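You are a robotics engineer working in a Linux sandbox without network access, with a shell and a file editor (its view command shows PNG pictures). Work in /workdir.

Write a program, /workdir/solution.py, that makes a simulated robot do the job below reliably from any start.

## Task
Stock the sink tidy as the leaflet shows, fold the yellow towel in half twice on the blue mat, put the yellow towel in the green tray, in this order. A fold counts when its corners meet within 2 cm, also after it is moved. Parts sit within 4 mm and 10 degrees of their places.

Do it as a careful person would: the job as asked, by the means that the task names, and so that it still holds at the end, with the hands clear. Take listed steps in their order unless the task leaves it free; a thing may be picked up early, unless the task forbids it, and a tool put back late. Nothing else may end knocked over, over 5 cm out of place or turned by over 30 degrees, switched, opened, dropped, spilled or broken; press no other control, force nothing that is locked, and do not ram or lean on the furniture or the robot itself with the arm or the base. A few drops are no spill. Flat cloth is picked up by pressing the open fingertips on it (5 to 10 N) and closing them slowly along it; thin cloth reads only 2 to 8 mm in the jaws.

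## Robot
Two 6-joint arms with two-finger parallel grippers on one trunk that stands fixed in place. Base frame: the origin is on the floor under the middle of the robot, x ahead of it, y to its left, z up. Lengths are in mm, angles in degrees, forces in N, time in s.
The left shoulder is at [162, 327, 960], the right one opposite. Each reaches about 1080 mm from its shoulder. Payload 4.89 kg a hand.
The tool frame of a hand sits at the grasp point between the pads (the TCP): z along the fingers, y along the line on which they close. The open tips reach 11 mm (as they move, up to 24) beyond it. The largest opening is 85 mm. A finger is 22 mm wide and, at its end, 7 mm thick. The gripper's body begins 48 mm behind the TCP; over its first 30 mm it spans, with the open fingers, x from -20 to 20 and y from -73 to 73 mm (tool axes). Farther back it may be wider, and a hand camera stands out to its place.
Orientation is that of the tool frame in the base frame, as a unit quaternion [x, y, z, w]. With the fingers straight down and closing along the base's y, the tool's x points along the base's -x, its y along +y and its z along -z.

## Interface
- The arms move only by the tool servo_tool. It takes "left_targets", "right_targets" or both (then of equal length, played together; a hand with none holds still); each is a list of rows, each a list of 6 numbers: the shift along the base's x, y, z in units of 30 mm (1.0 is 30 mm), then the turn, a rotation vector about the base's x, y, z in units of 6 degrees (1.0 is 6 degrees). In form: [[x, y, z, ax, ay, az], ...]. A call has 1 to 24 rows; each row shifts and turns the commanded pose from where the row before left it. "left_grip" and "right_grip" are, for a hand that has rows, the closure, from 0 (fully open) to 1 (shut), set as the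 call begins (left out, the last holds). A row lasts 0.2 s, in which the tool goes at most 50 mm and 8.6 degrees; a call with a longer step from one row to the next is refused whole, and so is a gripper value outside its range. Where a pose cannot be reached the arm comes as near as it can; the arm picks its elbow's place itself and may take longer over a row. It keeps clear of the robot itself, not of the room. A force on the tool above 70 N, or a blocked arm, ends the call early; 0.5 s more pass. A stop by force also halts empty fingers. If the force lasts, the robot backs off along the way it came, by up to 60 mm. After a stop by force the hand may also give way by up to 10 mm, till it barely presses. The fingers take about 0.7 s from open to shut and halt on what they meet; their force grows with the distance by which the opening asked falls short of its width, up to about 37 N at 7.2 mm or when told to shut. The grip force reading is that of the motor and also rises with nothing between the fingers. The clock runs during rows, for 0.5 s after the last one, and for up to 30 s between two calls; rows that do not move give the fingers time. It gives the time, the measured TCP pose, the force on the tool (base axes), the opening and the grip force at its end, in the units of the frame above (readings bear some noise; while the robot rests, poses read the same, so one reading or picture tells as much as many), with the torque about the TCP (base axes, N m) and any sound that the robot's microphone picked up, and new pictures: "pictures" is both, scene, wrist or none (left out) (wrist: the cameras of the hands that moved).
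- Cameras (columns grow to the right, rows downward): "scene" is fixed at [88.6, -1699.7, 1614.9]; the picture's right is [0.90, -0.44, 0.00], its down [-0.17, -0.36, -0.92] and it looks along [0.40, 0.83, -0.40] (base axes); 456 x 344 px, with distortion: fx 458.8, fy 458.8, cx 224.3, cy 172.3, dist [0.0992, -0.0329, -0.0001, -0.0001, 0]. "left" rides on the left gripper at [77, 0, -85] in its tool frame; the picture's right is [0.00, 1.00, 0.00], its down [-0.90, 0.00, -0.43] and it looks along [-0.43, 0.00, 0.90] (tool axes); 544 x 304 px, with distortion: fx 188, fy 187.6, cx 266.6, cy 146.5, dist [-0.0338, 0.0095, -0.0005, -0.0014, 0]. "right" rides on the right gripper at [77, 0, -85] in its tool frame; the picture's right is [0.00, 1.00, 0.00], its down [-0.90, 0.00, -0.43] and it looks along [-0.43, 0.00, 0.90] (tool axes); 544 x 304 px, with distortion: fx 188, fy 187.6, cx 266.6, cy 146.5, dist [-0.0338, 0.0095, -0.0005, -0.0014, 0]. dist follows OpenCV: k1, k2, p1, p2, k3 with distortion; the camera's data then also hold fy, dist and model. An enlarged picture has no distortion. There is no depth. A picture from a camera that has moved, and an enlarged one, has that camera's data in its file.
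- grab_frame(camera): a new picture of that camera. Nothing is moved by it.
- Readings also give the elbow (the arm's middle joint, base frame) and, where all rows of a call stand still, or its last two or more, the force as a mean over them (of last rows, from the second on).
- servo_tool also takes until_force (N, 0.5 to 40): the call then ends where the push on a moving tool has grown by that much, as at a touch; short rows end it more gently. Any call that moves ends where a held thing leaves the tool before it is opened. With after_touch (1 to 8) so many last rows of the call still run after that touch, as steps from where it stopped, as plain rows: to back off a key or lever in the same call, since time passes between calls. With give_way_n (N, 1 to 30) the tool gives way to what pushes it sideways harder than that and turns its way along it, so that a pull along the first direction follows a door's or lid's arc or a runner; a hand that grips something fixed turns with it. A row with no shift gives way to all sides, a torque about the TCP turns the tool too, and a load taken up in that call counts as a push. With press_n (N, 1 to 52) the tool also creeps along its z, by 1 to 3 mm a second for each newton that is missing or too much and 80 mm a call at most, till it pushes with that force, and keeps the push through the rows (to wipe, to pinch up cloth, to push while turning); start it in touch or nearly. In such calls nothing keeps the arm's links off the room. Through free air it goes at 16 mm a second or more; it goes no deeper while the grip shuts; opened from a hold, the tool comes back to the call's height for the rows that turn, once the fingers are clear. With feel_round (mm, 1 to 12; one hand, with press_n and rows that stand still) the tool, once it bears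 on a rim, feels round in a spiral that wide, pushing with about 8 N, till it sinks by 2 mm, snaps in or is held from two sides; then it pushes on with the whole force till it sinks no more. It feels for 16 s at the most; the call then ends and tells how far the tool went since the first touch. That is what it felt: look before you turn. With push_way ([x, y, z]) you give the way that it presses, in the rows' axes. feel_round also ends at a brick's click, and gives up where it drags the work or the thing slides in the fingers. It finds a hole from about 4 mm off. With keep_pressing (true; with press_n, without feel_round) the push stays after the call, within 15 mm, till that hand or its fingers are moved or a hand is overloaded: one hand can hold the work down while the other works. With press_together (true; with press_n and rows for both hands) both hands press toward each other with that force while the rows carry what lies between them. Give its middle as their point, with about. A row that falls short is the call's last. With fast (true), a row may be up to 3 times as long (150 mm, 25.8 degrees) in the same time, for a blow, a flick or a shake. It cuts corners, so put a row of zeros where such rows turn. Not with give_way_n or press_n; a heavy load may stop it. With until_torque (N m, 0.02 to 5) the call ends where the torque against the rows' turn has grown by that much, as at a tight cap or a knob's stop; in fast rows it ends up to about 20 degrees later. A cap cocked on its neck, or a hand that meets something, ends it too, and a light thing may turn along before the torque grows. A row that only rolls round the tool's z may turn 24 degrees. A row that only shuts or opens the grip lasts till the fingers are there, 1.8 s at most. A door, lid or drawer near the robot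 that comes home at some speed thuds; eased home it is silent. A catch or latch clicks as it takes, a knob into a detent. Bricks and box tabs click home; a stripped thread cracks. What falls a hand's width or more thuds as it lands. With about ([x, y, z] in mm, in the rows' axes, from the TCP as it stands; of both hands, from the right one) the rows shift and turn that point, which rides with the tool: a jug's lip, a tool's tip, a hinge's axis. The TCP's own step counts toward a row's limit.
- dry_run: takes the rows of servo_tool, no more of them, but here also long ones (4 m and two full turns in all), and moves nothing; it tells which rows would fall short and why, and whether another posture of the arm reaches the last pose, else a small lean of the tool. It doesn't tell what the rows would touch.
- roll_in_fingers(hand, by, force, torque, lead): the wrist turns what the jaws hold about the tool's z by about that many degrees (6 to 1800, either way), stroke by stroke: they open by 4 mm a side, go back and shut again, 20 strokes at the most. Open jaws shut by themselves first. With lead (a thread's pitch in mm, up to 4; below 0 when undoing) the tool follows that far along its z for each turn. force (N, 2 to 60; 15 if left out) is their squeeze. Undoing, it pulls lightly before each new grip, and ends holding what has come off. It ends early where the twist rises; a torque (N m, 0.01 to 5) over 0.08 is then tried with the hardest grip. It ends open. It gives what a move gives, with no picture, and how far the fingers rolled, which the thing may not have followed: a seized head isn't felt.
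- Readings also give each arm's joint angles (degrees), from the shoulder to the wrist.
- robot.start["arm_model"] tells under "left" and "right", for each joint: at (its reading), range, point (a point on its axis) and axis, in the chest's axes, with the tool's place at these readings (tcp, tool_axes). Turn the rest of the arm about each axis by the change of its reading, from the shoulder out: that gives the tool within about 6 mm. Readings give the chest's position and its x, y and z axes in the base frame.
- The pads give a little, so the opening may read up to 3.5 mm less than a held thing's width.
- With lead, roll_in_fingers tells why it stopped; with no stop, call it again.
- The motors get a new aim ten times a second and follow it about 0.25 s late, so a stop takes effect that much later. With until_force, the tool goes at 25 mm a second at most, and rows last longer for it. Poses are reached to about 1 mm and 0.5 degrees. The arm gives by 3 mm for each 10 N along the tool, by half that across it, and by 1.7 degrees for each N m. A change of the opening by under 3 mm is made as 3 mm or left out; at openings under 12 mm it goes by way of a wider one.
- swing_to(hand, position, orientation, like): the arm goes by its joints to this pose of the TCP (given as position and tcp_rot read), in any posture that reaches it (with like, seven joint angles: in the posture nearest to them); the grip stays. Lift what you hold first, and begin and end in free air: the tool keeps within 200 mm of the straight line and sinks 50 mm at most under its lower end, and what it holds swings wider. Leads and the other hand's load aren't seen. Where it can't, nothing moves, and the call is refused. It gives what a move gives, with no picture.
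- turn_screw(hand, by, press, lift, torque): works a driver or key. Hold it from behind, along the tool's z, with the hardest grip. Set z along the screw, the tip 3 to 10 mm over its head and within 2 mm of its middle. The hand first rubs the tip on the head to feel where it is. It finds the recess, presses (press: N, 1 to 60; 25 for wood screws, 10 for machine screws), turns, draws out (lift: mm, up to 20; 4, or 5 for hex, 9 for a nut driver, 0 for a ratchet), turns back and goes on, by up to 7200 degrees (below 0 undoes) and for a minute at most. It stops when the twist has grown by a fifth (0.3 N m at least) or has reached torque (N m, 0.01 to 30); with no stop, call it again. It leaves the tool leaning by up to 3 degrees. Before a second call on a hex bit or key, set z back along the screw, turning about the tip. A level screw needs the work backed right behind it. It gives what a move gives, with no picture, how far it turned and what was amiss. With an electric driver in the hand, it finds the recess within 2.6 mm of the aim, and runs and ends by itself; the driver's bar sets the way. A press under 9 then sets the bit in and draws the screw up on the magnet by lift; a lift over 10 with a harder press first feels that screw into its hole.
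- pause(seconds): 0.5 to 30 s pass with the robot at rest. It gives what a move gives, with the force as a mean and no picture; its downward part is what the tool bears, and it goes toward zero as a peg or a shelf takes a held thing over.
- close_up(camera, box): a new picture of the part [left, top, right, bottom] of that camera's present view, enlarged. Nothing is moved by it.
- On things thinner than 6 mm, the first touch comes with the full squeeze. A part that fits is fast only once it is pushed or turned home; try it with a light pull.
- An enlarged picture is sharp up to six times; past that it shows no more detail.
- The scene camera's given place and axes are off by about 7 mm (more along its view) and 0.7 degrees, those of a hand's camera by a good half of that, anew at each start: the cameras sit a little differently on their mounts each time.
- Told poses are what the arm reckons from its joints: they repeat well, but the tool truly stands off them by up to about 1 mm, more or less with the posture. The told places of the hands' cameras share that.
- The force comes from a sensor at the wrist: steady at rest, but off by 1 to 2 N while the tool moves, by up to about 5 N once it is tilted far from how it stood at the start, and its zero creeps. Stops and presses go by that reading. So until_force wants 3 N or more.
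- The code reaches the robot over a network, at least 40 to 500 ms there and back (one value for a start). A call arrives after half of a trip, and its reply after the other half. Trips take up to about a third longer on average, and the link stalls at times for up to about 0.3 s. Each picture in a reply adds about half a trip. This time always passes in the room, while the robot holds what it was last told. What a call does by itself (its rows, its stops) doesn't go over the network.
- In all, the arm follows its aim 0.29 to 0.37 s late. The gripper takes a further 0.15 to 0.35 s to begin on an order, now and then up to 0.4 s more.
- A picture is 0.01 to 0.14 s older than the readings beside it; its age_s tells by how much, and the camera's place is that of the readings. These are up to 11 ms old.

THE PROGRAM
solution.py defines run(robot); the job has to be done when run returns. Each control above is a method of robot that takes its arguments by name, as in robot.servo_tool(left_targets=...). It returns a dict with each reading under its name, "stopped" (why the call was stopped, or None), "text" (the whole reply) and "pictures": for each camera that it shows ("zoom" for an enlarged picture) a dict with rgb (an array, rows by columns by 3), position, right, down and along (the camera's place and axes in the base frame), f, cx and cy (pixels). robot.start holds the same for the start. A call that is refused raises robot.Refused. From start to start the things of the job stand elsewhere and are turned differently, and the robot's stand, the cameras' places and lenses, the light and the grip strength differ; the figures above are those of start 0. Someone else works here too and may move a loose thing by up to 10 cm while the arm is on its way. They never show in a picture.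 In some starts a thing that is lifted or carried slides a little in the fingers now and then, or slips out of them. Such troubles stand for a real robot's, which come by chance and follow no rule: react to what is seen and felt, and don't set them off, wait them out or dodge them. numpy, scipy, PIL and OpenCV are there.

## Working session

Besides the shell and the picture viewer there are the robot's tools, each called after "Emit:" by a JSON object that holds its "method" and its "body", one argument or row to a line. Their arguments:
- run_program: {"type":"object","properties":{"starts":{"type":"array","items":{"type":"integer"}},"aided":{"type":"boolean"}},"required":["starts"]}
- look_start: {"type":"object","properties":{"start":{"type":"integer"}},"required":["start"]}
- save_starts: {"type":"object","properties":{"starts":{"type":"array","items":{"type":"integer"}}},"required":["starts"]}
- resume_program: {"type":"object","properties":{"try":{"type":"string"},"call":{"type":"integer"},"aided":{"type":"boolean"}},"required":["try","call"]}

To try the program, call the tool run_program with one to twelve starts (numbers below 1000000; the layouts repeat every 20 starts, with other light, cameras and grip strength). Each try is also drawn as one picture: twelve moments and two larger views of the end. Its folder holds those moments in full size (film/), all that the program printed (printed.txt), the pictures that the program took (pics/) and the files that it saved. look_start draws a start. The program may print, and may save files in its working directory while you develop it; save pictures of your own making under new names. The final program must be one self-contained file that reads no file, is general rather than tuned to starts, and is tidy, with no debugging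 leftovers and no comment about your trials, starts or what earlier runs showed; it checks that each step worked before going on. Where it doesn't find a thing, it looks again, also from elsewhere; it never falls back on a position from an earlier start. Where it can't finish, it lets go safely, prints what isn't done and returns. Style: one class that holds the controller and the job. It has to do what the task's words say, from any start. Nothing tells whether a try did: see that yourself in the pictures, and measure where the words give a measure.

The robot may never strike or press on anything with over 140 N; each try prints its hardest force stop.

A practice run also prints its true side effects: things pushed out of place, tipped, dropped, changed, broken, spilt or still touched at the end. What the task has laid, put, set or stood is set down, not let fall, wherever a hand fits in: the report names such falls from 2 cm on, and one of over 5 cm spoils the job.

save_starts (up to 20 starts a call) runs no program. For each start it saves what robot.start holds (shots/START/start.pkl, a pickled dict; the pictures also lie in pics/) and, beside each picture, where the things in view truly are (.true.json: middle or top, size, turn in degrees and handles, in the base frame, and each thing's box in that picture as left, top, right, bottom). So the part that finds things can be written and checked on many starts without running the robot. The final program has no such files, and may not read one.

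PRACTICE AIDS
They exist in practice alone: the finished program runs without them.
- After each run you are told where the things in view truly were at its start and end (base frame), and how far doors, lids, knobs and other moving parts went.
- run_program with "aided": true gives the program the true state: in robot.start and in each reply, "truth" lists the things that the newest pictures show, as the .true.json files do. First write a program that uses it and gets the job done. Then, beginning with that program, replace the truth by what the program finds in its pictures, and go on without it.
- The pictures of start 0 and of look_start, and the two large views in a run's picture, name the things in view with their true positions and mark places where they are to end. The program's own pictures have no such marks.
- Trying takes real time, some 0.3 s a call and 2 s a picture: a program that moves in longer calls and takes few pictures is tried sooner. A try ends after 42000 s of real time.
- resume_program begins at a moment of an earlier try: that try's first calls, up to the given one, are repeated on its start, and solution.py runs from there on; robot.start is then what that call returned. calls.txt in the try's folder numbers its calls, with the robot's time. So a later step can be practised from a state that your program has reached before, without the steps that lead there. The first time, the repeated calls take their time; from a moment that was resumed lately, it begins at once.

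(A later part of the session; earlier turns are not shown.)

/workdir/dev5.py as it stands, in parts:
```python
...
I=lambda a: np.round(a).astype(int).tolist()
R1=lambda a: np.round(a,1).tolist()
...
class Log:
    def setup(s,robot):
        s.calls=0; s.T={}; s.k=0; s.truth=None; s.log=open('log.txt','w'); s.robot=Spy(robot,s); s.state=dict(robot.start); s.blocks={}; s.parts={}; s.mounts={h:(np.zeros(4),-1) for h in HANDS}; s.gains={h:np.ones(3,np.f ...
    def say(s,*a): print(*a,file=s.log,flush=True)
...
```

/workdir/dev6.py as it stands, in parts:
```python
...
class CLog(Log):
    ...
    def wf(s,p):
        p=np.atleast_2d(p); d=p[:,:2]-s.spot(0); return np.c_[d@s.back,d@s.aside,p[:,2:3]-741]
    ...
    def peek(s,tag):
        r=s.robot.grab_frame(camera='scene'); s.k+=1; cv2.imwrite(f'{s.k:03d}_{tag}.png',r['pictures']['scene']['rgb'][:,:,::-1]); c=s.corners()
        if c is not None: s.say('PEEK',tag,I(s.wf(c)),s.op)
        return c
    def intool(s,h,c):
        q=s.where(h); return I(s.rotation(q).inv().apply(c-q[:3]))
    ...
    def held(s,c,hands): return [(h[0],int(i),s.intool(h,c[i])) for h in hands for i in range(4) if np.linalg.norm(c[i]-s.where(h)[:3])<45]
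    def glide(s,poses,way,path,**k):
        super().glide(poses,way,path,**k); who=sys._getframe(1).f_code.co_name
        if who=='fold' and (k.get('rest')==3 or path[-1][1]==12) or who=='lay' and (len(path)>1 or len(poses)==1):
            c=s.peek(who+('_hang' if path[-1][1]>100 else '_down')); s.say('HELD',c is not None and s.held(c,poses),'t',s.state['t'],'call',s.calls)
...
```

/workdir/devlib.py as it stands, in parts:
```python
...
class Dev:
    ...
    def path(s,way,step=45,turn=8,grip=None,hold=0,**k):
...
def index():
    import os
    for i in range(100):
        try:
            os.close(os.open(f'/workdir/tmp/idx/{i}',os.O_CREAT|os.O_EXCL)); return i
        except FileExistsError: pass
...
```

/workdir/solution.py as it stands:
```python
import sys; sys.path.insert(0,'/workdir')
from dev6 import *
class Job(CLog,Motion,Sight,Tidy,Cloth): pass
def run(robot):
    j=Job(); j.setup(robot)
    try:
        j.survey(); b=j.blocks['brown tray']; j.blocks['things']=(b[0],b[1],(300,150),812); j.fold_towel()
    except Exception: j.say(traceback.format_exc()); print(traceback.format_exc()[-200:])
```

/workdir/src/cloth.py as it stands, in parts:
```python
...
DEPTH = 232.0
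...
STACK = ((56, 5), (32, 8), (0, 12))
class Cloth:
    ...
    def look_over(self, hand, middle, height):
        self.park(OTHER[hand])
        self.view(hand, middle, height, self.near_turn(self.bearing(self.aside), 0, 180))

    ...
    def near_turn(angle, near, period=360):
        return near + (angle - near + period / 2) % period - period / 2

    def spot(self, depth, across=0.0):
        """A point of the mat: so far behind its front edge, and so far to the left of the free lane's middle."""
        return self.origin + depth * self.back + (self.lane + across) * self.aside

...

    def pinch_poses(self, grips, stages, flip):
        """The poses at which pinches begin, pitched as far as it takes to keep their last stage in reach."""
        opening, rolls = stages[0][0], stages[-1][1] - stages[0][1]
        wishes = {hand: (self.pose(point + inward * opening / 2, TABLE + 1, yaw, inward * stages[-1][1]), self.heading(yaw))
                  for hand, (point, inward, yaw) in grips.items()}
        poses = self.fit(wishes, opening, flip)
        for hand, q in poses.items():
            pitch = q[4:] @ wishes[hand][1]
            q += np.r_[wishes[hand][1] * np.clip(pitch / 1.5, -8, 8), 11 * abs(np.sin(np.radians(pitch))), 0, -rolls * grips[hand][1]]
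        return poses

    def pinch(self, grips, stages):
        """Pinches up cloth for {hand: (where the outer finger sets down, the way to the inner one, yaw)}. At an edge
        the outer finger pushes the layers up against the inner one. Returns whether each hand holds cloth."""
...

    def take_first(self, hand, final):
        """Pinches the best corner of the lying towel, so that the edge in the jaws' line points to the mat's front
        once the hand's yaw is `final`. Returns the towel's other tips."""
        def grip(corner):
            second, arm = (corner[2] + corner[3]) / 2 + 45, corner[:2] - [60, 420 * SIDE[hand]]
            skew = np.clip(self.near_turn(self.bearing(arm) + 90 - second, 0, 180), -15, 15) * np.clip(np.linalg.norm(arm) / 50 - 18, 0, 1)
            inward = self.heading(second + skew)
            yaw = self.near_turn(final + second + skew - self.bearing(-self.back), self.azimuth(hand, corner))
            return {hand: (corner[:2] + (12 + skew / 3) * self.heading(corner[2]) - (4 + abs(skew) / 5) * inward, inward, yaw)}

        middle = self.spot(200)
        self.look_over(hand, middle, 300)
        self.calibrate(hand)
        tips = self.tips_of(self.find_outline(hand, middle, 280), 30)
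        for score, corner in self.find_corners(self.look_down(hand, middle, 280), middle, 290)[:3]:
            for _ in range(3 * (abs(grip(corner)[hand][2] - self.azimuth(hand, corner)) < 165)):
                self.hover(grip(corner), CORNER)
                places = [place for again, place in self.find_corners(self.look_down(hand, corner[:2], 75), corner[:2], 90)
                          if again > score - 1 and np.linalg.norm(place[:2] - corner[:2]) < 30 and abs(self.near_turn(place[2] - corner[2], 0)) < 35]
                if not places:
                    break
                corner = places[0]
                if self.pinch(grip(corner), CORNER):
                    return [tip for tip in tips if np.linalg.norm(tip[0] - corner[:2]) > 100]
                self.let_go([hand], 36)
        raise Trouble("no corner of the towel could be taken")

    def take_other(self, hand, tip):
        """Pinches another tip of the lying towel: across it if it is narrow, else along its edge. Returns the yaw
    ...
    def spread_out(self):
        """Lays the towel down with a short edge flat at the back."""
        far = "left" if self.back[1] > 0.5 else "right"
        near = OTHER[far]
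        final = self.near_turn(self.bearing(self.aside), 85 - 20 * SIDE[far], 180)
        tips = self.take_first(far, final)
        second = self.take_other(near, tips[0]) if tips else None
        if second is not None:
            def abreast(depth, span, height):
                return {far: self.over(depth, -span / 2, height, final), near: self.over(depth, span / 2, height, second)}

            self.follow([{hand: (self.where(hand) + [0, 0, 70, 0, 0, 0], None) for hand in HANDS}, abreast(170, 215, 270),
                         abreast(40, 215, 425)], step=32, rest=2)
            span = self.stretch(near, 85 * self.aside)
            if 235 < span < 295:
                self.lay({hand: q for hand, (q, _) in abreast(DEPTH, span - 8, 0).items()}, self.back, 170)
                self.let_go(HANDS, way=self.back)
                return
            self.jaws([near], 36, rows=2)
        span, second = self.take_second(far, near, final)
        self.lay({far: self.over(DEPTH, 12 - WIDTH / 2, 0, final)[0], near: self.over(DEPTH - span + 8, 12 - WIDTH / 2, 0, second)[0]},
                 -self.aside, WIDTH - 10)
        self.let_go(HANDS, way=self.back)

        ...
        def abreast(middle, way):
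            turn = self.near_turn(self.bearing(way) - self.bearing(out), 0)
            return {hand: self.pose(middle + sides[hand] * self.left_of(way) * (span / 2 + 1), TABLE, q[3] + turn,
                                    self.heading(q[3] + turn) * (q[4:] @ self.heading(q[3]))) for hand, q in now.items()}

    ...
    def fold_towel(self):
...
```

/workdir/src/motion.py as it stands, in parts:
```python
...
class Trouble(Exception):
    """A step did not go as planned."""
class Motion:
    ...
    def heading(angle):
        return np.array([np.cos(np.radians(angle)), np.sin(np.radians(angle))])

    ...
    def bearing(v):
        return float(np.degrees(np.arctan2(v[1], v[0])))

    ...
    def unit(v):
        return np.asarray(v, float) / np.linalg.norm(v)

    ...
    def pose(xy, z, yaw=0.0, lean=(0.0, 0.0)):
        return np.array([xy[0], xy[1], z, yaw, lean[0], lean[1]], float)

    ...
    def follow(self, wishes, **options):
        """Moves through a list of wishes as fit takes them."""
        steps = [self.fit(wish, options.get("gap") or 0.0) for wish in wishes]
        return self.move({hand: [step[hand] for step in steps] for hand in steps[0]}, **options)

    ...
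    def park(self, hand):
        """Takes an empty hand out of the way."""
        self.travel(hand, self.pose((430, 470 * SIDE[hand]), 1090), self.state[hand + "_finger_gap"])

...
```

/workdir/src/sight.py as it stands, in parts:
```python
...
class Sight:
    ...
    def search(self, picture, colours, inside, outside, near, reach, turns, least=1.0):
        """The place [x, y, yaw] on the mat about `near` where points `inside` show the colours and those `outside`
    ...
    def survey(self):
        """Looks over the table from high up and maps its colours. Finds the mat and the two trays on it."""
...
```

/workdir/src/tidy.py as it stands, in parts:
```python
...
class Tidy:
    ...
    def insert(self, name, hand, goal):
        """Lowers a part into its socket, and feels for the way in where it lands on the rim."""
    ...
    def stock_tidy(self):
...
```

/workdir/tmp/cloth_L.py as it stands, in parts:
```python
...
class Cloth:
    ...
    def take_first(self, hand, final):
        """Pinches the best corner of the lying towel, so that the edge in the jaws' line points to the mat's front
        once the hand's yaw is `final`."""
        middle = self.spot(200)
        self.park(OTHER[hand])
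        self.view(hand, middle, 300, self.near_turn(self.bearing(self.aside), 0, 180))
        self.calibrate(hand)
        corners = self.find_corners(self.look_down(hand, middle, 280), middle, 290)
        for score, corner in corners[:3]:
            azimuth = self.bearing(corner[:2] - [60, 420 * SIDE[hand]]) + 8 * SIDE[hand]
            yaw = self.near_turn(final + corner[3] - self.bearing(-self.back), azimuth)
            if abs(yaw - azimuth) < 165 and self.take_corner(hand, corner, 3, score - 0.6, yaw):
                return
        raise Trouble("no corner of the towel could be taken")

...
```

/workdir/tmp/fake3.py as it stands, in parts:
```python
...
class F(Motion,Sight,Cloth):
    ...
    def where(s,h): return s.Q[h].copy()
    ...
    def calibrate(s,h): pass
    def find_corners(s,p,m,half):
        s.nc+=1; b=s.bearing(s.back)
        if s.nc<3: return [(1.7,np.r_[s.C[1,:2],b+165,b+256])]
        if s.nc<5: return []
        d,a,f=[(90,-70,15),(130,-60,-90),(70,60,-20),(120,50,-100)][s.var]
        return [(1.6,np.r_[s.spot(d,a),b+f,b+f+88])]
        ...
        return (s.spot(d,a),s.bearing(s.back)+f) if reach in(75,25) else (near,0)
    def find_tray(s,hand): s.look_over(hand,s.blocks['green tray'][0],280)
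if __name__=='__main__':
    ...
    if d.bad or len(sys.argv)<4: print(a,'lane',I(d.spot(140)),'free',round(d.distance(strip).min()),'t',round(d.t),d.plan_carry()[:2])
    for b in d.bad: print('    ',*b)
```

```bash
cd /workdir; python - <<'E'
s=open('tmp/fake3.py').read()
a=s.index("    def find_corners"); b=s.index("    def find_tray")
s=s[:a]+'''    variant=(STACK,True,4)
    def look_down(s,*a): return None
    def find_corners(s,p,m,half):
        b=s.bearing(s.back); return [(1.7,np.r_[s.C[1,:2],b+161,b+249])]
    def tips_of(s,*a): return [(s.C[0,:2],s.bearing(s.back)+4,60)] if s.var==0 else []
    def find_outline(s,hand,m,reach,z=0):
        s.no+=1; lo,hi,r,l=[(0,1,0,1),(0,DEPTH+15,-145,145),(45,241,-145,145),(45,241,-70,77),(0,1,0,1)][s.no-1]
        return np.array([s.spot(a,b) for a in (lo,hi) for b in (r,l)])
    def find_tip(s,hand,near,way,reach=40,chord=22):
        if chord==30: return s.tips_of()[0]
        d,a,f=[(110,-80,60),(160,-90,95),(70,-50,20),(150,-55,130)][s.var]
        return (s.spot(d,a),s.bearing(s.back)+f,90) if reach in(82,25) else (near,0,90)
'''+s[b:]
s=s.replace("    for b in d.bad: print('    ',*b)","    for b in (d.all if a.endswith(':v') else d.bad): print('    ',*b)")
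open('tmp/fake3.py','w').write(s)
E
python tmp/fake3.py $(seq 0 19) 2>&1 | cut -c1-220
```

```text
0 lane [760, -125] free 32 t 188 ('right', -194.5)
     take_other/pinch/travel {'l': [803, -102, 797, 4, 32, 0]} [[80, 120]] -1 []
     take_edge/pinch/travel {'r': [844, -253, 791, 45, -4, 4]} [[52, 35]] 1 []
     take_edge/pinch {'l': [684, -255, 742, -45, 6, 1], 'r': [844, -253, 741, 45, -4, 4]} [[53, 20], [41, 106]] 1 []
1 lane [760, -114] free 33 t 184 ('right', -201.5)
     take_other/pinch/travel {'l': [803, -102, 797, 4, 32, 0]} [[80, 120]] -1 []
     take_edge/pinch/travel {'r': [842, -244, 792, -135, -6, 1]} [[64, 19]] 1 []
     take_edge/pinch {'l': [682, -242, 741, -45, 4, 4], 'r': [842, -244, 742, -135, -6, 1]} [[53, 12], [53, 90]] 1 []
2 lane [760, -109] free 34 t 182 ('right', -222.5)
     take_other/pinch/travel {'l': [803, -102, 797, 4, 32, 0]} [[80, 120]] -1 []
     take_edge/pinch/travel {'r': [842, -239, 792, -135, -6, 1]} [[60, 18]] 1 []
     take_edge/pinch {'l': [682, -237, 741, -45, 4, 4], 'r': [842, -239, 742, -135, -6, 1]} [[35, 16], [53, 88]] 1 []
3 lane [665, -90] free 33 t 173 ('right', -92.5)
     spread_out/follow {'l': [772, -190, 1165, 0, 24, -21], 'r': [558, -190, 1165, 0, 0, 0]} [[11, 21], [54, 178]] -9 []
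     look_over/park/travel {'l': [430, 470, 1090, 0, 0, 0]} [[-4, 70]] 118 [('l', 3, 0)]
     take_edge/hover/travel {'l': [793, -6, 821, -45, -4, -4]} [[1, 47]] 68 [('l', 3, 0)]
4 lane [760, -170] free 31 t 187 ('right', -216.5)
     take_other/pinch/travel {'l': [803, -152, 797, 4, 32, 0]} [[82, 86]] 2 []
6 lane [670, -90] free 33 t 164 ('right', -129.5)
     spread_out/follow {'l': [778, -190, 1165, 0, 24, -21], 'r': [562, -190, 1165, 0, 0, 0]} [[11, 18], [54, 175]] -9 []
     look_over/park/travel {'l': [430, 470, 1090, 0, 0, 0]} [[-4, 65]] 51 [('l', 3, 0)]
     take_edge/hover/travel {'l': [798, -6, 821, -45, -4, -4]} [[1, 43]] 68 [('l', 3, 0)]
7 lane [760, -119] free 31 t 188 ('right', -195.5)
     take_other/pinch/travel {'l': [803, -102, 797, 4, 32, 0]} [[80, 120]] -1 []
     take_edge/pinch/travel {'r': [844, -247, 791, 45, -4, 4]} [[66, 34]] 1 []
     take_edge/pinch {'l': [684, -249, 742, -45, 6, 1], 'r': [844, -247, 741, 45, -4, 4]} [[53, 25], [53, 105]] 1 []
     lay/glide/follow {'r': [1018, -461, 760, 75, 12, -1]} [[0, 20]] 460 [('r', 0, 4)]
     put_in_tray/let_go {'r': [1033, -465, 850, 75, 16, -1]} [[-3, 13]] 464 [('r', 0, 4)]
8 lane [760, -124] free 33 t 189 ('right', -193.5)
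     take_other/pinch/travel {'l': [803, -102, 797, 4, 32, 0]} [[80, 120]] -1 []
     take_edge/pinch/travel {'r': [844, -252, 791, 45, -4, 4]} [[102, 35]] 1 []
     take_edge/pinch {'l': [684, -254, 742, -45, 6, 1], 'r': [844, -252, 741, 45, -4, 4]} [[53, 21], [53, 106]] 1 []
9 lane [760, -80] free 52 t 183 ('right', -214.5)
     take_other/hover/travel {'l': [803, -52, 826, 4, 45, -11]} [[88, 200]] -3 []
     take_other/pinch/travel {'l': [803, -52, 796, 4, 28, -1]} [[88, 141]] -46 []
     spread_out/take_other/pinch {'l': [803, -52, 746, 4, 28, -1]} [[48, 143]] -40 []
     spread_out/take_other/pinch {'l': [803, -60, 750, 4, 28, -6]} [[47, 151]] -16 []
     spread_out/follow {'l': [660, 28, 1165, -90, 0, 0], 'r': [660, -188, 1165, 90, 0, 0]} [[51, 33], [54, 16]] -16 []
     take_edge/pinch/travel {'r': [842, -210, 792, -135, -6, 1]} [[103, 11]] 1 []
     take_edge/pinch {'l': [682, -208, 741, -45, 4, 4], 'r': [842, -210, 742, -135, -6, 1]} [[53, 37], [53, 82]] 1 []
10 lane [760, -164] free 32 t 188 ('right', -221.5)
     take_other/pinch/travel {'l': [803, -152, 797, 4, 32, 0]} [[82, 86]] 2 []
11 lane [760, -120] free 17 t 186 ('right', -231.5)
     take_other/pinch/travel {'l': [803, -102, 797, 4, 32, 0]} [[80, 120]] -1 []
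     take_edge/pinch/travel {'r': [844, -248, 791, 45, -4, 4]} [[55, 34]] 1 []
     take_edge/pinch {'l': [684, -250, 742, -45, 6, 1], 'r': [844, -248, 741, 45, -4, 4]} [[14, 24], [46, 105]] 1 []
12 lane [760, -80] free 31 t 182 ('right', -232.5)
     take_other/hover/travel {'l': [803, -52, 826, 4, 45, -11]} [[88, 200]] -3 []
     take_other/pinch/travel {'l': [803, -52, 796, 4, 28, -1]} [[88, 141]] -46 []
     spread_out/take_other/pinch {'l': [803, -52, 746, 4, 28, -1]} [[48, 143]] -40 []
     spread_out/take_other/pinch {'l': [803, -60, 750, 4, 28, -6]} [[47, 151]] -16 []
     spread_out/follow {'l': [660, 28, 1165, -90, 0, 0], 'r': [660, -188, 1165, 90, 0, 0]} [[51, 33], [54, 16]] -16 []
     take_edge/pinch/travel {'r': [842, -210, 792, -135, -6, 1]} [[49, 11]] 1 []
     take_edge/pinch {'l': [682, -208, 741, -45, 4, 4], 'r': [842, -210, 742, -135, -6, 1]} [[53, 37], [39, 82]] 1 []
13 lane [760, -105] free 26 t 181 ('right', -237.5)
     take_other/pinch/travel {'l': [803, -102, 797, 4, 32, 0]} [[80, 120]] -1 []
     take_edge/pinch/travel {'r': [842, -235, 792, -135, -6, 1]} [[70, 17]] 1 []
     take_edge/pinch {'l': [682, -233, 741, -45, 4, 4], 'r': [842, -235, 742, -135, -6, 1]} [[40, 19], [53, 88]] 1 []
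14 lane [760, -80] free 70 t 185 ('right', -211.5)
     take_other/hover/travel {'l': [803, -2, 825, 4, 42, -11]} [[96, 223]] -25 []
     take_other/pinch/travel {'l': [803, -2, 795, 4, 24, -1]} [[96, 92]] -73 []
     spread_out/take_other/pinch {'l': [803, -2, 745, 4, 24, -1]} [[52, 160]] -67 []
     spread_out/take_other/pinch {'l': [803, -10, 749, 4, 24, -6]} [[49, 170]] -44 []
     spread_out/follow {'l': [660, 28, 1165, -90, 0, 0], 'r': [660, -188, 1165, 90, 0, 0]} [[52, 33], [54, 7]] -44 []
     take_edge/pinch/travel {'r': [842, -210, 792, -135, -6, 1]} [[66, 11]] 1 []
     take_edge/pinch {'l': [682, -208, 741, -45, 4, 4], 'r': [842, -210, 742, -135, -6, 1]} [[53, 37], [53, 82]] 1 []
15 lane [760, -4] free 7 t 186 ('right', -240.5)
     take_other/hover/travel {'l': [803, -2, 825, 4, 42, -11]} [[96, 223]] -25 []
     take_other/pinch/travel {'l': [803, -2, 795, 4, 24, -1]} [[96, 92]] -73 []
     spread_out/take_other/pinch {'l': [803, -2, 745, 4, 24, -1]} [[52, 160]] -67 []
     spread_out/take_other/pinch {'l': [803, -10, 749, 4, 24, -6]} [[49, 170]] -44 []
     spread_out/follow {'l': [660, 104, 1165, -90, 0, 0], 'r': [660, -112, 1165, 90, 0, 0]} [[52, 63], [54, 7]] -44 []
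17 lane [760, -80] free 35 t 182 ('right', -211.5)
     take_other/hover/travel {'l': [803, -52, 826, 4, 45, -11]} [[88, 200]] -3 []
     take_other/pinch/travel {'l': [803, -52, 796, 4, 28, -1]} [[88, 141]] -46 []
     spread_out/take_other/pinch {'l': [803, -52, 746, 4, 28, -1]} [[48, 143]] -40 []
     spread_out/take_other/pinch {'l': [803, -60, 750, 4, 28, -6]} [[47, 151]] -16 []
     spread_out/follow {'l': [660, 28, 1165, -90, 0, 0], 'r': [660, -188, 1165, 90, 0, 0]} [[51, 33], [54, 16]] -16 []
     take_edge/pinch/travel {'r': [842, -210, 792, -135, -6, 1]} [[50, 11]] 1 []
     take_edge/pinch {'l': [682, -208, 741, -45, 4, 4], 'r': [842, -210, 742, -135, -6, 1]} [[53, 37], [42, 82]] 1 []
18 lane [660, -90] free 31 t 170 ('left', 48.5)
     spread_out/follow {'l': [768, -190, 1165, 0, 24, -21], 'r': [552, -190, 1165, 0, 0, 0]} [[11, 24], [54, 181]] -9 []
     take_edge/hover/travel {'l': [788, -6, 821, -45, -4, -4]} [[1, 51]] 68 [('l', 3, 0)]
     lay/glide/follow {'l': [951, -83, 760, 138, 31, -18]} [[-10, 6]] 397 [('l', 3, 22)]
     put_in_tray/let_go {'l': [941, -94, 850, 138, 31, -18]} [[-3, 41]] 390 [('l', 3, 28)]
19 lane [760, -80] free 67 t 185 ('right', -209.5)
     take_other/hover/travel {'l': [803, -2, 825, 4, 42, -11]} [[96, 223]] -25 []
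     take_other/pinch/travel {'l': [803, -2, 795, 4, 24, -1]} [[96, 92]] -73 []
     spread_out/take_other/pinch {'l': [803, -2, 745, 4, 24, -1]} [[52, 160]] -67 []
     spread_out/take_other/pinch {'l': [803, -10, 749, 4, 24, -6]} [[49, 170]] -44 []
     spread_out/follow {'l': [660, 28, 1165, -90, 0, 0], 'r': [660, -188, 1165, 90, 0, 0]} [[52, 33], [54, 7]] -44 []
     take_edge/pinch/travel {'r': [842, -210, 792, -135, -6, 1]} [[64, 11]] 1 []
     take_edge/pinch {'l': [682, -208, 741, -45, 4, 4], 'r': [842, -210, 742, -135, -6, 1]} [[53, 37], [53, 82]] 1 []
```

```bash
cd /workdir; cat > tmp/ed.py <<'E'
import re
class Ed:
    def __init__(e,f): e.f=f; e.s=open(f).read()
    def rep(e,a,b,n=1):
        assert e.s.count(a)==n,(e.s.count(a),a); e.s=e.s.replace(a,b); return e
    def method(e,name,new):
        m=re.search(r'    def '+name+r'\(.*?(?=\n    (?:def |@static)|\Z)',e.s,re.S); e.s=e.s[:m.start()]+new.strip('\n')+'\n'+e.s[m.end():]; return e
    def save(e): open(e.f,'w').write(e.s)
E
python - <<'E'
import sys; sys.path.insert(0,'tmp')
from ed import Ed
e=Ed('src/cloth.py')
e.rep('''    def take_first(self, hand, final):
        """Pinches the best corner of the lying towel, so that the edge in the jaws' line points to the mat's front
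        once the hand's yaw is `final`. Returns the towel's other tips."""''','''    def take_first(self, hand, corners, final):
        """Pinches the best of these corners of the lying towel, so that the edge in the jaws' line points to the
        mat's front once the hand's yaw is `final`."""''')
e.rep('''        middle = self.spot(200)
        self.look_over(hand, middle, 300)
        self.calibrate(hand)
        tips = self.tips_of(self.find_outline(hand, middle, 280), 30)
        for score, corner in self.find_corners(self.look_down(hand, middle, 280), middle, 290)[:3]:''','''        for score, corner in corners[:3]:''')
e.rep('''                    return [tip for tip in tips if np.linalg.norm(tip[0] - corner[:2]) > 100]''','''                    return''')
e.rep('''        tips = self.take_first(far, final)
        second = self.take_other(near, tips[0]) if tips else None
        if second is not None:
''','''        middle = self.spot(200)
        self.look_over(near, middle, 300)
        self.calibrate(near)
        corners = self.find_corners(self.look_down(near, middle, 280), middle, 290)
        if not corners:
            raise Trouble("no corner of the towel was seen")
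        best = corners[0][1][:2]
        tips = [tip for tip in self.tips_of(self.find_outline(near, middle, 280), 30) if np.linalg.norm(tip[0] - best) > 100]
        second = self.take_other(near, tips[0]) if tips else None
        if second is None:
            self.park(near)
        else:
            now = self.where(near)
            room = best + 240 * self.unit(now[:2] + 35 * self.aside - best)
            self.follow([{near: (now + [0, 0, 30, 0, 0, 0], None)}, {near: (self.pose(room, TABLE + 45, now[3]), None)}], step=25)
        self.take_first(far, corners, final)
        if second is not None:
''')
e.rep("abreast(40, 215, 425)]","abreast(75, 215, 425)]").rep("self.back, 170)","self.back, 145)")
e.save()
E
python tmp/fake3.py $(seq 0 19) 2>&1 | grep -v "take_edge/pinch.* 1 \[\]" | cut -c1-200
```

```text
0 lane [760, -125] free 32 t 186 ('right', -194.5)
     take_first/hover/travel {'r': [936, -101, 823, 174, 8, -3]} [[79, 13]] -1 []
     take_first/pinch/travel {'r': [936, -101, 793, 174, 8, -3]} [[69, 13]] 3 []
     spread_out/take_first/pinch {'r': [936, -101, 743, 174, 8, -3]} [[47, 17]] 3 []
     spread_out/take_first/pinch {'r': [936, -109, 747, 174, 7, -9]} [[47, 12]] 0 []
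     spread_out/follow {'l': [695, -18, 1165, -90, 3, -2], 'r': [695, -232, 1165, 90, 0, 0]} [[96, 26], [48, 12]] 0 []
1 lane [760, -114] free 33 t 182 ('right', -201.5)
     take_first/hover/travel {'r': [936, -100, 823, 174, 8, -3]} [[79, 13]] -2 []
     take_first/pinch/travel {'r': [936, -100, 793, 174, 8, -3]} [[69, 13]] 2 []
     spread_out/take_first/pinch {'r': [936, -100, 743, 174, 8, -3]} [[47, 17]] 2 []
     spread_out/take_first/pinch {'r': [936, -108, 747, 174, 7, -9]} [[47, 12]] -1 []
     spread_out/follow {'l': [695, -6, 1165, -90, 3, -2], 'r': [695, -222, 1165, 90, 0, 0]} [[100, 17], [48, 12]] -1 []
2 lane [760, -109] free 34 t 181 ('right', -222.5)
     take_first/hover/travel {'r': [936, -100, 823, 174, 8, -3]} [[79, 13]] -2 []
     take_first/pinch/travel {'r': [936, -100, 793, 174, 8, -3]} [[69, 13]] 2 []
     spread_out/take_first/pinch {'r': [936, -100, 743, 174, 8, -3]} [[47, 17]] 2 []
     spread_out/take_first/pinch {'r': [936, -108, 747, 174, 7, -9]} [[47, 12]] -1 []
     spread_out/follow {'l': [695, -2, 1165, -90, 0, 0], 'r': [695, -216, 1165, 90, 0, 0]} [[100, 14], [48, 12]] -1 []
3 lane [665, -90] free 33 t 176 ('right', -92.5)
     take_first/hover/travel {'l': [657, 89, 823, 70, 6, 10]} [[0, 205]] 68 [('l', 3, 0)]
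     look_over/park/travel {'l': [430, 470, 1090, 0, 0, 0]} [[-4, 70]] 118 [('l', 3, 0)]
     take_edge/hover/travel {'l': [793, -6, 821, -45, -4, -4]} [[1, 47]] 68 [('l', 3, 0)]
4 lane [760, -170] free 31 t 185 ('right', -216.5)
     take_other/pinch/travel {'l': [795, -152, 791, 4, 0, -2]} [[104, -2]] 340 []
     spread_out/take_other/pinch {'l': [795, -152, 741, 4, 0, -2]} [[54, -2]] 340 []
5 lane [760, -209] free 31 t 186 ('right', -240.5)
     take_other/pinch/travel {'l': [800, -202, 793, 4, 8, -2]} [[105, -11]] 312 []
     spread_out/take_other/pinch {'l': [800, -202, 743, 4, 8, -2]} [[55, -11]] 312 []
6 lane [670, -90] free 33 t 167 ('right', -129.5)
     take_first/hover/travel {'l': [657, 89, 823, 70, 6, 10]} [[0, 205]] 68 [('l', 3, 0)]
     look_over/park/travel {'l': [430, 470, 1090, 0, 0, 0]} [[-4, 65]] 51 [('l', 3, 0)]
     take_edge/hover/travel {'l': [798, -6, 821, -45, -4, -4]} [[1, 43]] 68 [('l', 3, 0)]
7 lane [760, -119] free 31 t 186 ('right', -195.5)
     take_first/hover/travel {'r': [936, -100, 823, 174, 8, -3]} [[79, 13]] -2 []
     take_first/pinch/travel {'r': [936, -100, 793, 174, 8, -3]} [[69, 13]] 2 []
     spread_out/take_first/pinch {'r': [936, -100, 743, 174, 8, -3]} [[47, 17]] 2 []
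     spread_out/take_first/pinch {'r': [936, -108, 747, 174, 7, -9]} [[47, 12]] -1 []
     spread_out/follow {'l': [695, -12, 1165, -90, 3, -2], 'r': [695, -226, 1165, 90, 0, 0]} [[100, 15], [48, 12]] -1 []
     lay/glide/follow {'r': [1018, -461, 760, 75, 12, -1]} [[0, 20]] 460 [('r', 0, 4)]
     put_in_tray/let_go {'r': [1033, -465, 850, 75, 16, -1]} [[-3, 13]] 464 [('r', 0, 4)]
8 lane [760, -124] free 33 t 187 ('right', -193.5)
     take_first/hover/travel {'r': [936, -100, 823, 174, 8, -3]} [[79, 13]] -2 []
     take_first/pinch/travel {'r': [936, -100, 793, 174, 8, -3]} [[69, 13]] 2 []
     spread_out/take_first/pinch {'r': [936, -100, 743, 174, 8, -3]} [[47, 17]] 2 []
     spread_out/take_first/pinch {'r': [936, -108, 747, 174, 7, -9]} [[47, 12]] -1 []
     spread_out/follow {'l': [695, -16, 1165, -90, 3, -2], 'r': [695, -232, 1165, 90, 0, 0]} [[98, 12], [48, 12]] -1 []
9 lane [760, -80] free 52 t 183 ('right', -214.5)
     take_first/pinch/travel {'r': [939, -51, 793, 175, 12, -4]} [[77, 8]] -11 []
     spread_out/take_first/pinch {'r': [939, -51, 743, 175, 12, -4]} [[55, 11]] -3 []
     spread_out/take_first/pinch {'r': [938, -59, 747, 175, 11, -9]} [[52, 6]] -9 []
     spread_out/follow {'l': [695, 28, 1165, -90, 0, 0], 'r': [695, -188, 1165, 90, 0, 0]} [[100, 27], [55, 6]] -8 []
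10 lane [760, -164] free 32 t 186 ('right', -221.5)
     take_other/pinch/travel {'l': [795, -152, 791, 4, 0, -2]} [[104, -2]] 340 []
     spread_out/take_other/pinch {'l': [795, -152, 741, 4, 0, -2]} [[54, -2]] 340 []
     take_first/hover/travel {'r': [934, -152, 822, 169, 3, -3]} [[72, 14]] 4 []
11 lane [760, -120] free 17 t 184 ('right', -231.5)
     take_first/hover/travel {'r': [936, -101, 823, 174, 8, -3]} [[79, 13]] -1 []
     take_first/pinch/travel {'r': [936, -101, 793, 174, 8, -3]} [[69, 13]] 3 []
     spread_out/take_first/pinch {'r': [936, -101, 743, 174, 8, -3]} [[47, 17]] 3 []
     spread_out/take_first/pinch {'r': [936, -109, 747, 174, 7, -9]} [[47, 12]] 0 []
     spread_out/follow {'l': [695, -12, 1165, -90, 3, -2], 'r': [695, -228, 1165, 90, 0, 0]} [[92, 14], [48, 12]] 0 []
12 lane [760, -80] free 31 t 182 ('right', -232.5)
     take_first/pinch/travel {'r': [939, -51, 793, 175, 12, -4]} [[77, 8]] -11 []
     spread_out/take_first/pinch {'r': [939, -51, 743, 175, 12, -4]} [[55, 11]] -3 []
     spread_out/take_first/pinch {'r': [938, -59, 747, 175, 11, -9]} [[52, 6]] -9 []
     spread_out/follow {'l': [695, 28, 1165, -90, 0, 0], 'r': [695, -188, 1165, 90, 0, 0]} [[95, 27], [55, 6]] -8 []
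13 lane [760, -105] free 26 t 180 ('right', -237.5)
     take_first/hover/travel {'r': [936, -101, 823, 174, 8, -3]} [[79, 13]] -1 []
     take_first/pinch/travel {'r': [936, -101, 793, 174, 8, -3]} [[69, 13]] 3 []
     spread_out/take_first/pinch {'r': [936, -101, 743, 174, 8, -3]} [[47, 17]] 3 []
     spread_out/take_first/pinch {'r': [936, -109, 747, 174, 7, -9]} [[47, 12]] 0 []
     spread_out/follow {'l': [695, 2, 1165, -90, 0, 0], 'r': [695, -212, 1165, 90, 0, 0]} [[100, 16], [48, 12]] 0 []
14 lane [760, -80] free 70 t 182 ('right', -211.5)
     take_first/pinch/travel {'r': [939, -1, 795, 175, 20, -4]} [[65, 16]] -19 []
     spread_out/take_first/pinch {'r': [939, -1, 745, 175, 20, -4]} [[54, 18]] -19 []
     spread_out/take_first/pinch {'r': [938, -9, 749, 175, 19, -10]} [[51, 11]] -30 []
     spread_out/follow {'l': [695, 28, 1165, -90, 0, 0], 'r': [695, -188, 1165, 90, 0, 0]} [[95, 27], [54, 11]] -30 []
15 lane [760, -4] free 7 t 183 ('right', -240.5)
     take_first/pinch/travel {'r': [939, -1, 795, 175, 20, -4]} [[65, 16]] -19 []
     spread_out/take_first/pinch {'r': [939, -1, 745, 175, 20, -4]} [[54, 18]] -19 []
     spread_out/take_first/pinch {'r': [938, -9, 749, 175, 19, -10]} [[51, 11]] -30 []
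     spread_out/follow {'l': [695, 104, 1165, -90, 0, 0], 'r': [695, -112, 1165, 90, 0, 0]} [[100, 57], [54, 11]] -30 []
16 lane [760, -229] free 34 t 187 ('right', -213.5)
     take_other/pinch/travel {'l': [800, -202, 793, 4, 8, -2]} [[105, -11]] 312 []
     spread_out/take_other/pinch {'l': [800, -202, 743, 4, 8, -2]} [[55, -11]] 312 []
17 lane [760, -80] free 35 t 182 ('right', -211.5)
     take_first/pinch/travel {'r': [939, -51, 793, 175, 12, -4]} [[77, 8]] -11 []
     spread_out/take_first/pinch {'r': [939, -51, 743, 175, 12, -4]} [[55, 11]] -3 []
     spread_out/take_first/pinch {'r': [938, -59, 747, 175, 11, -9]} [[52, 6]] -9 []
     spread_out/follow {'l': [695, 28, 1165, -90, 0, 0], 'r': [695, -188, 1165, 90, 0, 0]} [[97, 27], [55, 6]] -8 []
18 lane [660, -90] free 31 t 172 ('left', 48.5)
     take_first/hover/travel {'l': [657, 89, 823, 70, 6, 10]} [[0, 205]] 68 [('l', 3, 0)]
     take_edge/hover/travel {'l': [788, -6, 821, -45, -4, -4]} [[1, 51]] 68 [('l', 3, 0)]
     lay/glide/follow {'l': [951, -83, 760, 138, 31, -18]} [[-10, 6]] 397 [('l', 3, 22)]
     put_in_tray/let_go {'l': [941, -94, 850, 138, 31, -18]} [[-3, 41]] 390 [('l', 3, 28)]
19 lane [760, -80] free 67 t 182 ('right', -209.5)
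     take_first/pinch/travel {'r': [939, -1, 795, 175, 20, -4]} [[65, 16]] -19 []
     spread_out/take_first/pinch {'r': [939, -1, 745, 175, 20, -4]} [[54, 18]] -19 []
     spread_out/take_first/pinch {'r': [938, -9, 749, 175, 19, -10]} [[51, 11]] -30 []
     spread_out/follow {'l': [695, 28, 1165, -90, 0, 0], 'r': [695, -188, 1165, 90, 0, 0]} [[100, 27], [54, 11]] -30 []
```

```bash
cd /workdir; python - <<'E'
import sys; sys.path.insert(0,'tmp')
from ed import Ed
e=Ed('src/cloth.py')
e.rep('''            room = best + 240 * self.unit(now[:2] + 35 * self.aside - best)
            self.follow([{near: (now + [0, 0, 30, 0, 0, 0], None)}, {near: (self.pose(room, TABLE + 45, now[3]), None)}], step=25)''',
'''            away = self.unit(now[:2] + 35 * self.aside - best)
            self.follow([{near: (now + [0, 0, 30, 0, 0, 0], None)},
                         {near: (self.pose(best + 235 * away, TABLE + 45, now[3], -22 * away), None)}], step=25)''')
e.rep('''            self.follow([{hand: (self.where(hand) + [0, 0, 70, 0, 0, 0], None) for hand in HANDS}, abreast(170, 215, 270),''',
'''            self.follow([{hand: (self.where(hand) + [0, 0, 70, 0, 0, 0], None) for hand in HANDS}, abreast(170, 225, 270),''').rep("abreast(75, 215, 425)","abreast(75, 225, 425)").rep("85 * self.aside","75 * self.aside")
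e.method('pinch_poses','''
    def pinch_poses(self, grips, stages, flip):
        """The poses at which pinches begin, pitched as far as it takes to keep all their stages in reach."""
        (opening, first), wishes, rolls = stages[0], {}, {}
        for hand, (point, inward, yaw) in grips.items():
            rolls[hand] = first if inward @ (point - [60, 420 * SIDE[hand]]) > 0 else stages[-1][1]
            wishes[hand] = self.pose(point + inward * opening / 2, TABLE + 1, yaw, inward * rolls[hand]), self.heading(yaw)
        poses = self.fit(wishes, opening, flip)
        for hand, q in poses.items():
            pitch = q[4:] @ wishes[hand][1]
            q += np.r_[wishes[hand][1] * np.clip(pitch / 1.5, -8, 8), 11 * abs(np.sin(np.radians(pitch))), 0, (first - rolls[hand]) * grips[hand][1]]
        return poses
''')
e.save()
E
python tmp/fake3.py $(seq 0 19) 2>&1 | grep -v "take_edge/pinch.* 1 \[\]" | grep -v "'l', 3, 0" | cut -c1-200
```

```text
0 lane [760, -125] free 32 t 186 ('right', -194.5)
1 lane [760, -114] free 33 t 182 ('right', -201.5)
2 lane [760, -109] free 34 t 180 ('right', -222.5)
3 lane [665, -90] free 33 t 176 ('right', -92.5)
6 lane [670, -90] free 33 t 167 ('right', -129.5)
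7 lane [760, -119] free 31 t 186 ('right', -195.5)
     lay/glide/follow {'r': [1018, -461, 760, 75, 12, -1]} [[0, 20]] 460 [('r', 0, 4)]
     put_in_tray/let_go {'r': [1033, -465, 850, 75, 16, -1]} [[-3, 13]] 464 [('r', 0, 4)]
8 lane [760, -124] free 33 t 187 ('right', -193.5)
9 lane [760, -80] free 52 t 181 ('right', -214.5)
11 lane [760, -120] free 17 t 184 ('right', -231.5)
12 lane [760, -80] free 31 t 180 ('right', -232.5)
13 lane [760, -105] free 26 t 180 ('right', -237.5)
14 lane [760, -80] free 70 t 181 ('right', -211.5)
17 lane [760, -80] free 35 t 180 ('right', -211.5)
18 lane [660, -90] free 31 t 172 ('left', 48.5)
     lay/glide/follow {'l': [951, -83, 760, 138, 31, -18]} [[-10, 6]] 397 [('l', 3, 22)]
     put_in_tray/let_go {'l': [941, -94, 850, 138, 31, -18]} [[-3, 41]] 390 [('l', 3, 28)]
19 lane [760, -80] free 67 t 181 ('right', -209.5)
```

```bash
cd /workdir; cat src/tidy.py; cat tmp/sol_tidy.py; cat tmp/sum.sh
```

```text
from sight import *


class Tidy:
    def socket(self, name):
        return np.r_[self.tidy[:2] + PARTS[name][5] * self.heading(self.tidy[2]), self.tidy[2]]

    def note_part(self, name, place, foot=FOOT):
        ratio, profile = PARTS[name][1:3]
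        wide = 2 * max(r for _, r in profile)
        self.parts[name] = place
        self.blocks[name] = (place[:2], place[2], (wide * (ratio or 0.9), wide * (1 if ratio else 0.9)), foot + profile[-1][0])

    def note_tidy(self, place):
        self.tidy = place
        self.blocks["tidy"] = (place[:2], place[2], (282, 64), FOOT + 22)
        self.blocks["tall socket"] = (self.socket("bottle")[:2], place[2], (50, 50), FOOT + 37)

    def overview(self, hand, stocked):
        """Finds the tidy and the parts that are not yet in it."""
        middle, angle = self.blocks["brown tray"][:2]
        yaw = min((angle + 180 * k for k in range(-2, 3)), key=lambda a: abs(a - self.bearing(self.back)))
        for shift, height in ((0, 280), (-50, 350), (50, 350)):
            self.view(hand, middle + shift * self.heading(yaw), height, yaw)
            self.calibrate(hand)
            picture = self.look(hand, self.ring(FOOT, 230) + [*middle, 0])
            tidy = self.find_tidy(picture, np.r_[middle, yaw])
            if tidy is None:
                continue
            self.note_tidy(tidy)
            places = {name: self.find_part(picture, name, np.r_[middle, tidy[2]], 250) for name in PARTS if name not in stocked}
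            for name, place in places.items():
                if place is not None:
                    self.note_part(name, place)
            if all(place is not None for place in places.values()):
                return
        raise Trouble("the tidy or one of its parts was not found")

    def grip_pose(self, name, place, turn, pitch, foot=FOOT):
        yaw = place[2] + turn
        q = self.pose(place, foot + PARTS[name][3] + 10 + 5 * np.sin(np.radians(pitch)), yaw, pitch * self.heading(yaw))
        q[:3] += 10 * self.rotation(q).apply(UP)
        return q

    def plan_grip(self, name, hands):
        """The hand, its turn against the part and its pitch that best reach both the part and its socket."""
        ratio, width = PARTS[name][1], PARTS[name][4]
        self.blocks.pop(name, None)
        place, socket = self.parts[name], self.socket(name)
        place[2] = socket[2] + ((place[2] - socket[2] + 90) % 180 - 90 if ratio else 0)
        plans = []
        for hand in hands:
            for turn in range(-360, 361, 180 if ratio else 30):
                for pitch in range(0, 37, 6):
                    poses = np.array([self.grip_pose(name, spot, turn, pitch, FOOT + rise)
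                                      for spot, rises in ((place, (0, 75)), (socket, (7, 75))) for rise in rises])
                    free, slack = self.room(hand, poses, width + 14)
                    cost = pitch + 3 * max(0, 15 - slack.min()) + 3 * max(0, 6 - free.min()) + abs(poses[0, 3] - self.where(hand)[3]) / 12
                    plans.append((cost + 12 * (turn % 180 > 0), hand, turn, pitch))
        self.note_part(name, place)
        return min(plans)

    def see_socket(self, name, picture):
        """Sights the tidy anew, from close above a socket."""
        socket = self.socket(name)
        points, ways = self.tidy_outline()
        points = points - [PARTS[name][5], 0, 0]
        seen = self.sample(picture["clear"], self.project(picture, self.placed(points, socket)))[0] > 0.5
        place, contrast = self.snap(picture, (points[seen], ways[seen]), self.placed, socket, (4, 4, 0.4))
        if contrast < 0.17 or np.linalg.norm((place - socket)[:2]) > 6.5:
            raise Trouble("the tidy is no longer where it was")
        self.note_tidy(np.r_[place[:2] - PARTS[name][5] * self.heading(place[2]), place[2]])

    def close_look(self, hand, place):
        return self.look(hand, np.vstack([self.ring(z, 65) + [*place[:2], 0] for z in (FOOT, FOOT + 60)]))

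    def take(self, name, hand):
        """Grips a part. Returns the turn and the pitch of the hand."""
        _, _, profile, height, width, _, _ = PARTS[name]
        opening = width + 18
        for _ in range(4):
            _, _, turn, pitch = self.plan_grip(name, [hand])
            aim = self.parts[name]
            self.travel(hand, self.grip_pose(name, aim, turn, pitch, FOOT + profile[-1][0] - height + 14), opening)
            place = self.find_part(self.close_look(hand, aim), name, aim, 12)
            if place is None:
                raise Trouble(f"the {name} is no longer where it was")
            self.note_part(name, place)
            if np.linalg.norm((place - aim)[:2]) < 6:
                break
        else:
            raise Trouble(f"the {name} could not be sighted")
        del self.blocks[name]
        goal = self.grip_pose(name, place, turn, pitch)
        self.move({hand: [np.r_[goal[:2], self.where(hand)[2] - 8, goal[3:]]]})
        self.must(self.move({hand: [goal]}, step=5, until_force=8))
        self.jaws([hand], width - (11 if name == "block" else 7), rows=7)
        if self.state[hand + "_finger_gap"] > width + 3 or self.state[hand + "_grasp_force"] < 3:
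            raise Trouble(f"the {name} was not gripped")
        return turn, pitch

    def carry(self, name, hand, turn, pitch, start, end):
        """Carries a gripped part low over the other things, from one place to above another."""
        footprint = self.lines(self.ring(0, max(r for _, r in PARTS[name][2]), PARTS[name][1]), pitch=8)[0]
        under = self.placed(footprint, np.linspace(start, end, 20))
        high = FOOT + PARTS[name][6] + 9
        while self.distance(under + high * UP).min() < 7:
            high += 4
        self.must(self.move({hand: [self.grip_pose(name, spot, turn, pitch, high) for spot in (start, end)]}, step=25, rest=1))

    def lower(self, hand, goal):
        """Lowers a gripped part till it stands. Returns how far above its goal that is."""
        if not self.move({hand: [goal + [0, 0, 22, 0, 0, 0]]}, step=8, until_force=5):
            self.move({hand: [goal - [0, 0, 2, 0, 0, 0]]}, step=3, until_force=4)
        return self.where(hand)[2] - goal[2]

    def insert(self, name, hand, goal):
        """Lowers a part into its socket, and feels for the way in where it lands on the rim."""
        rim = PARTS[name][6] - 12
        self.move({hand: [np.r_[goal[:2], self.where(hand)[2], goal[3:]]]})
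        if self.lower(hand, goal) > rim:
            self.servo(**{hand + "_targets": STILL * 3}, press_n=8, feel_round=5, push_way=[0, 0, -1])
            if self.where(hand)[2] - goal[2] > rim:
                raise Trouble(f"the {name} does not go into its socket")

    def leave(self, name, hand):
        _, _, profile, height, width, _, _ = PARTS[name]
        self.jaws([hand], width + 10)
        self.move({hand: [self.where(hand) + [0, 0, profile[-1][0] - height + 16, 0, 0, 0]]}, step=25, rest=1)

    def put(self, name, hand, turn, pitch):
        """Sets the gripped part into its socket, or back where it stood if that fails."""
        held = self.state[hand + "_finger_gap"]
        self.carry(name, hand, turn, pitch, self.parts[name], self.socket(name))
        if self.state[hand + "_finger_gap"] < held - 3 or self.state[hand + "_grasp_force"] < 2:
            raise Trouble(f"the {name} slipped out of the fingers")
        try:
            picture = self.close_look(hand, self.socket(name))
            foot = FOOT + self.where(hand)[2] - self.grip_pose(name, self.tidy, turn, pitch)[2]
            body = np.vstack([self.ring(foot + z, r + 2, PARTS[name][1]) for z, r in PARTS[name][2]])
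            self.hide(picture, self.placed(body, self.socket(name))[0])
            self.see_socket(name, picture)
            self.insert(name, hand, self.grip_pose(name, self.socket(name), turn, pitch, SEAT))
        except Trouble:
            self.carry(name, hand, turn, pitch, self.socket(name), self.parts[name])
            self.lower(hand, self.grip_pose(name, self.parts[name], turn, pitch, TABLE))
            raise
        finally:
            self.leave(name, hand)

    def seated(self, name, hand):
        picture = self.close_look(hand, self.socket(name))
        place = self.find_part(picture, name, self.socket(name), 12, SEAT)
        return place is not None and np.linalg.norm((place - self.socket(name))[:2]) < 9

    def stock_tidy(self):
        middle = self.blocks["brown tray"][0]
        hand = "left" if self.back[0] > 0.5 or self.back[1] < 0 else "right"
        self.park(OTHER[hand])
        self.overview(hand, [])
        stocked = []
        for name in PARTS:
            for attempt in range(4):
                try:
                    if attempt:
                        self.overview(hand, stocked)
                    self.put(name, hand, *self.take(name, hand))
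                    if self.seated(name, hand):
                        break
                except Trouble as trouble:
                    print(trouble)
                    self.jaws([hand], PARTS[name][4] + 18)
            else:
                raise Trouble(f"the {name} is not in the tidy")
            self.note_part(name, self.socket(name), SEAT)
            stocked.append(name)
        self.park(hand)
import sys; sys.path.insert(0,'/workdir')
from dev5 import *
class Job(Log,Motion,Sight,Tidy): pass
def run(robot):
    j=Job(); j.setup(robot)
    try: j.survey(); j.stock_tidy()
    except Exception: j.say(traceback.format_exc()); print(traceback.format_exc()[-300:])
#!/bin/bash
# summary of tidy logs
for d in /workdir/runs/$1_start*; do echo "== $d $(grep -c SEATED.*True $d/log.txt) seated; feel $(grep -c 'first touch' $d/log.txt); left $(grep -c 'held thing' $d/log.txt); $(grep SEATED $d/log.txt | tail -1 | sed 's/.* t //')"; cat $d/printed.txt | grep -v "^ \|Traceback" | head -8; done
```

```bash
cd /workdir; python - <<'E'
import sys; sys.path.insert(0,'tmp')
from ed import Ed
e=Ed('dev6.py')
e.method('find_tip','''
    def find_tip(s,hand,near,way,reach=40,chord=22):
        r=super().find_tip(hand,near,way,reach,chord); c=s.corners(); who=sys._getframe(1).f_code.co_name; who=sys._getframe(2).f_code.co_name if who=='sight_ends' else who
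        p=near if r is None else r[0]
        s.say('TIP',who,hand[0],r is not None and (I(s.wf(p)[0]),round(s.near_turn(r[1]-s.bearing(s.back),0)),round(r[2])),c is not None and [(i,I(s.wf(c[i])[0]-[*s.wf(p)[0],0])) for i in range(4) if np.linalg.norm(c[i,:2]-p)<60 and c[i,2]<785]); return r
''')
e.method('stretch','''
    def stretch(s,hand,shift):
        f0=[s.state[h+'_ft_force'] for h in HANDS]; r=super().stretch(hand,shift); f1=[s.state[h+'_ft_force'] for h in HANDS]; c=s.peek('taut')
        s.say('TAUT',round(r),R1((np.array(f1)-f0)[:,:2]@s.unit(shift)),c is not None and [(int(i),s.intool(h,c[i])) for h in HANDS for i in [np.linalg.norm(c-s.where(h)[:3],axis=1).argmin()]]); return r
''')
e.rep('''        if who=='fold' and (k.get('rest')==3''','''        if who=='fold' and path==[(0,60)]:
            for h in poses: s.look_down(h,poses[h][:2],90)
            c=s.corners(); s.say('LIFT',c is not None and (I(s.wf(c)),s.held(c,poses)),'call',s.calls)
        if who=='fold' and (k.get('rest')==3''')
e.save()
open('solution.py','w').write('''import sys; sys.path.insert(0,'/workdir')
from dev6 import *
class Job(CLog,Motion,Sight,Tidy,Cloth): pass
V=[(STACK,True,4),(((44,5),(26,7),(0,13)),False,7),(((44,6),(26,8),(0,13)),True,4),(STACK,False,7)]
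def run(robot):
    j=Job(); j.setup(robot); j.variant=V[index()%4]; j.say('VAR',j.variant)
    try: j.survey(); j.stock_tidy()
    except Exception: j.say(traceback.format_exc()); print(traceback.format_exc()[-200:])
    try: j.say('CLOTH',j.state['t'],j.calls); j.fold_towel()
    except Exception: j.say(traceback.format_exc()); print(traceback.format_exc()[-200:])
''')
E
rm -f tmp/idx/*; python -c "import solution"
```

```text
(no output)
```

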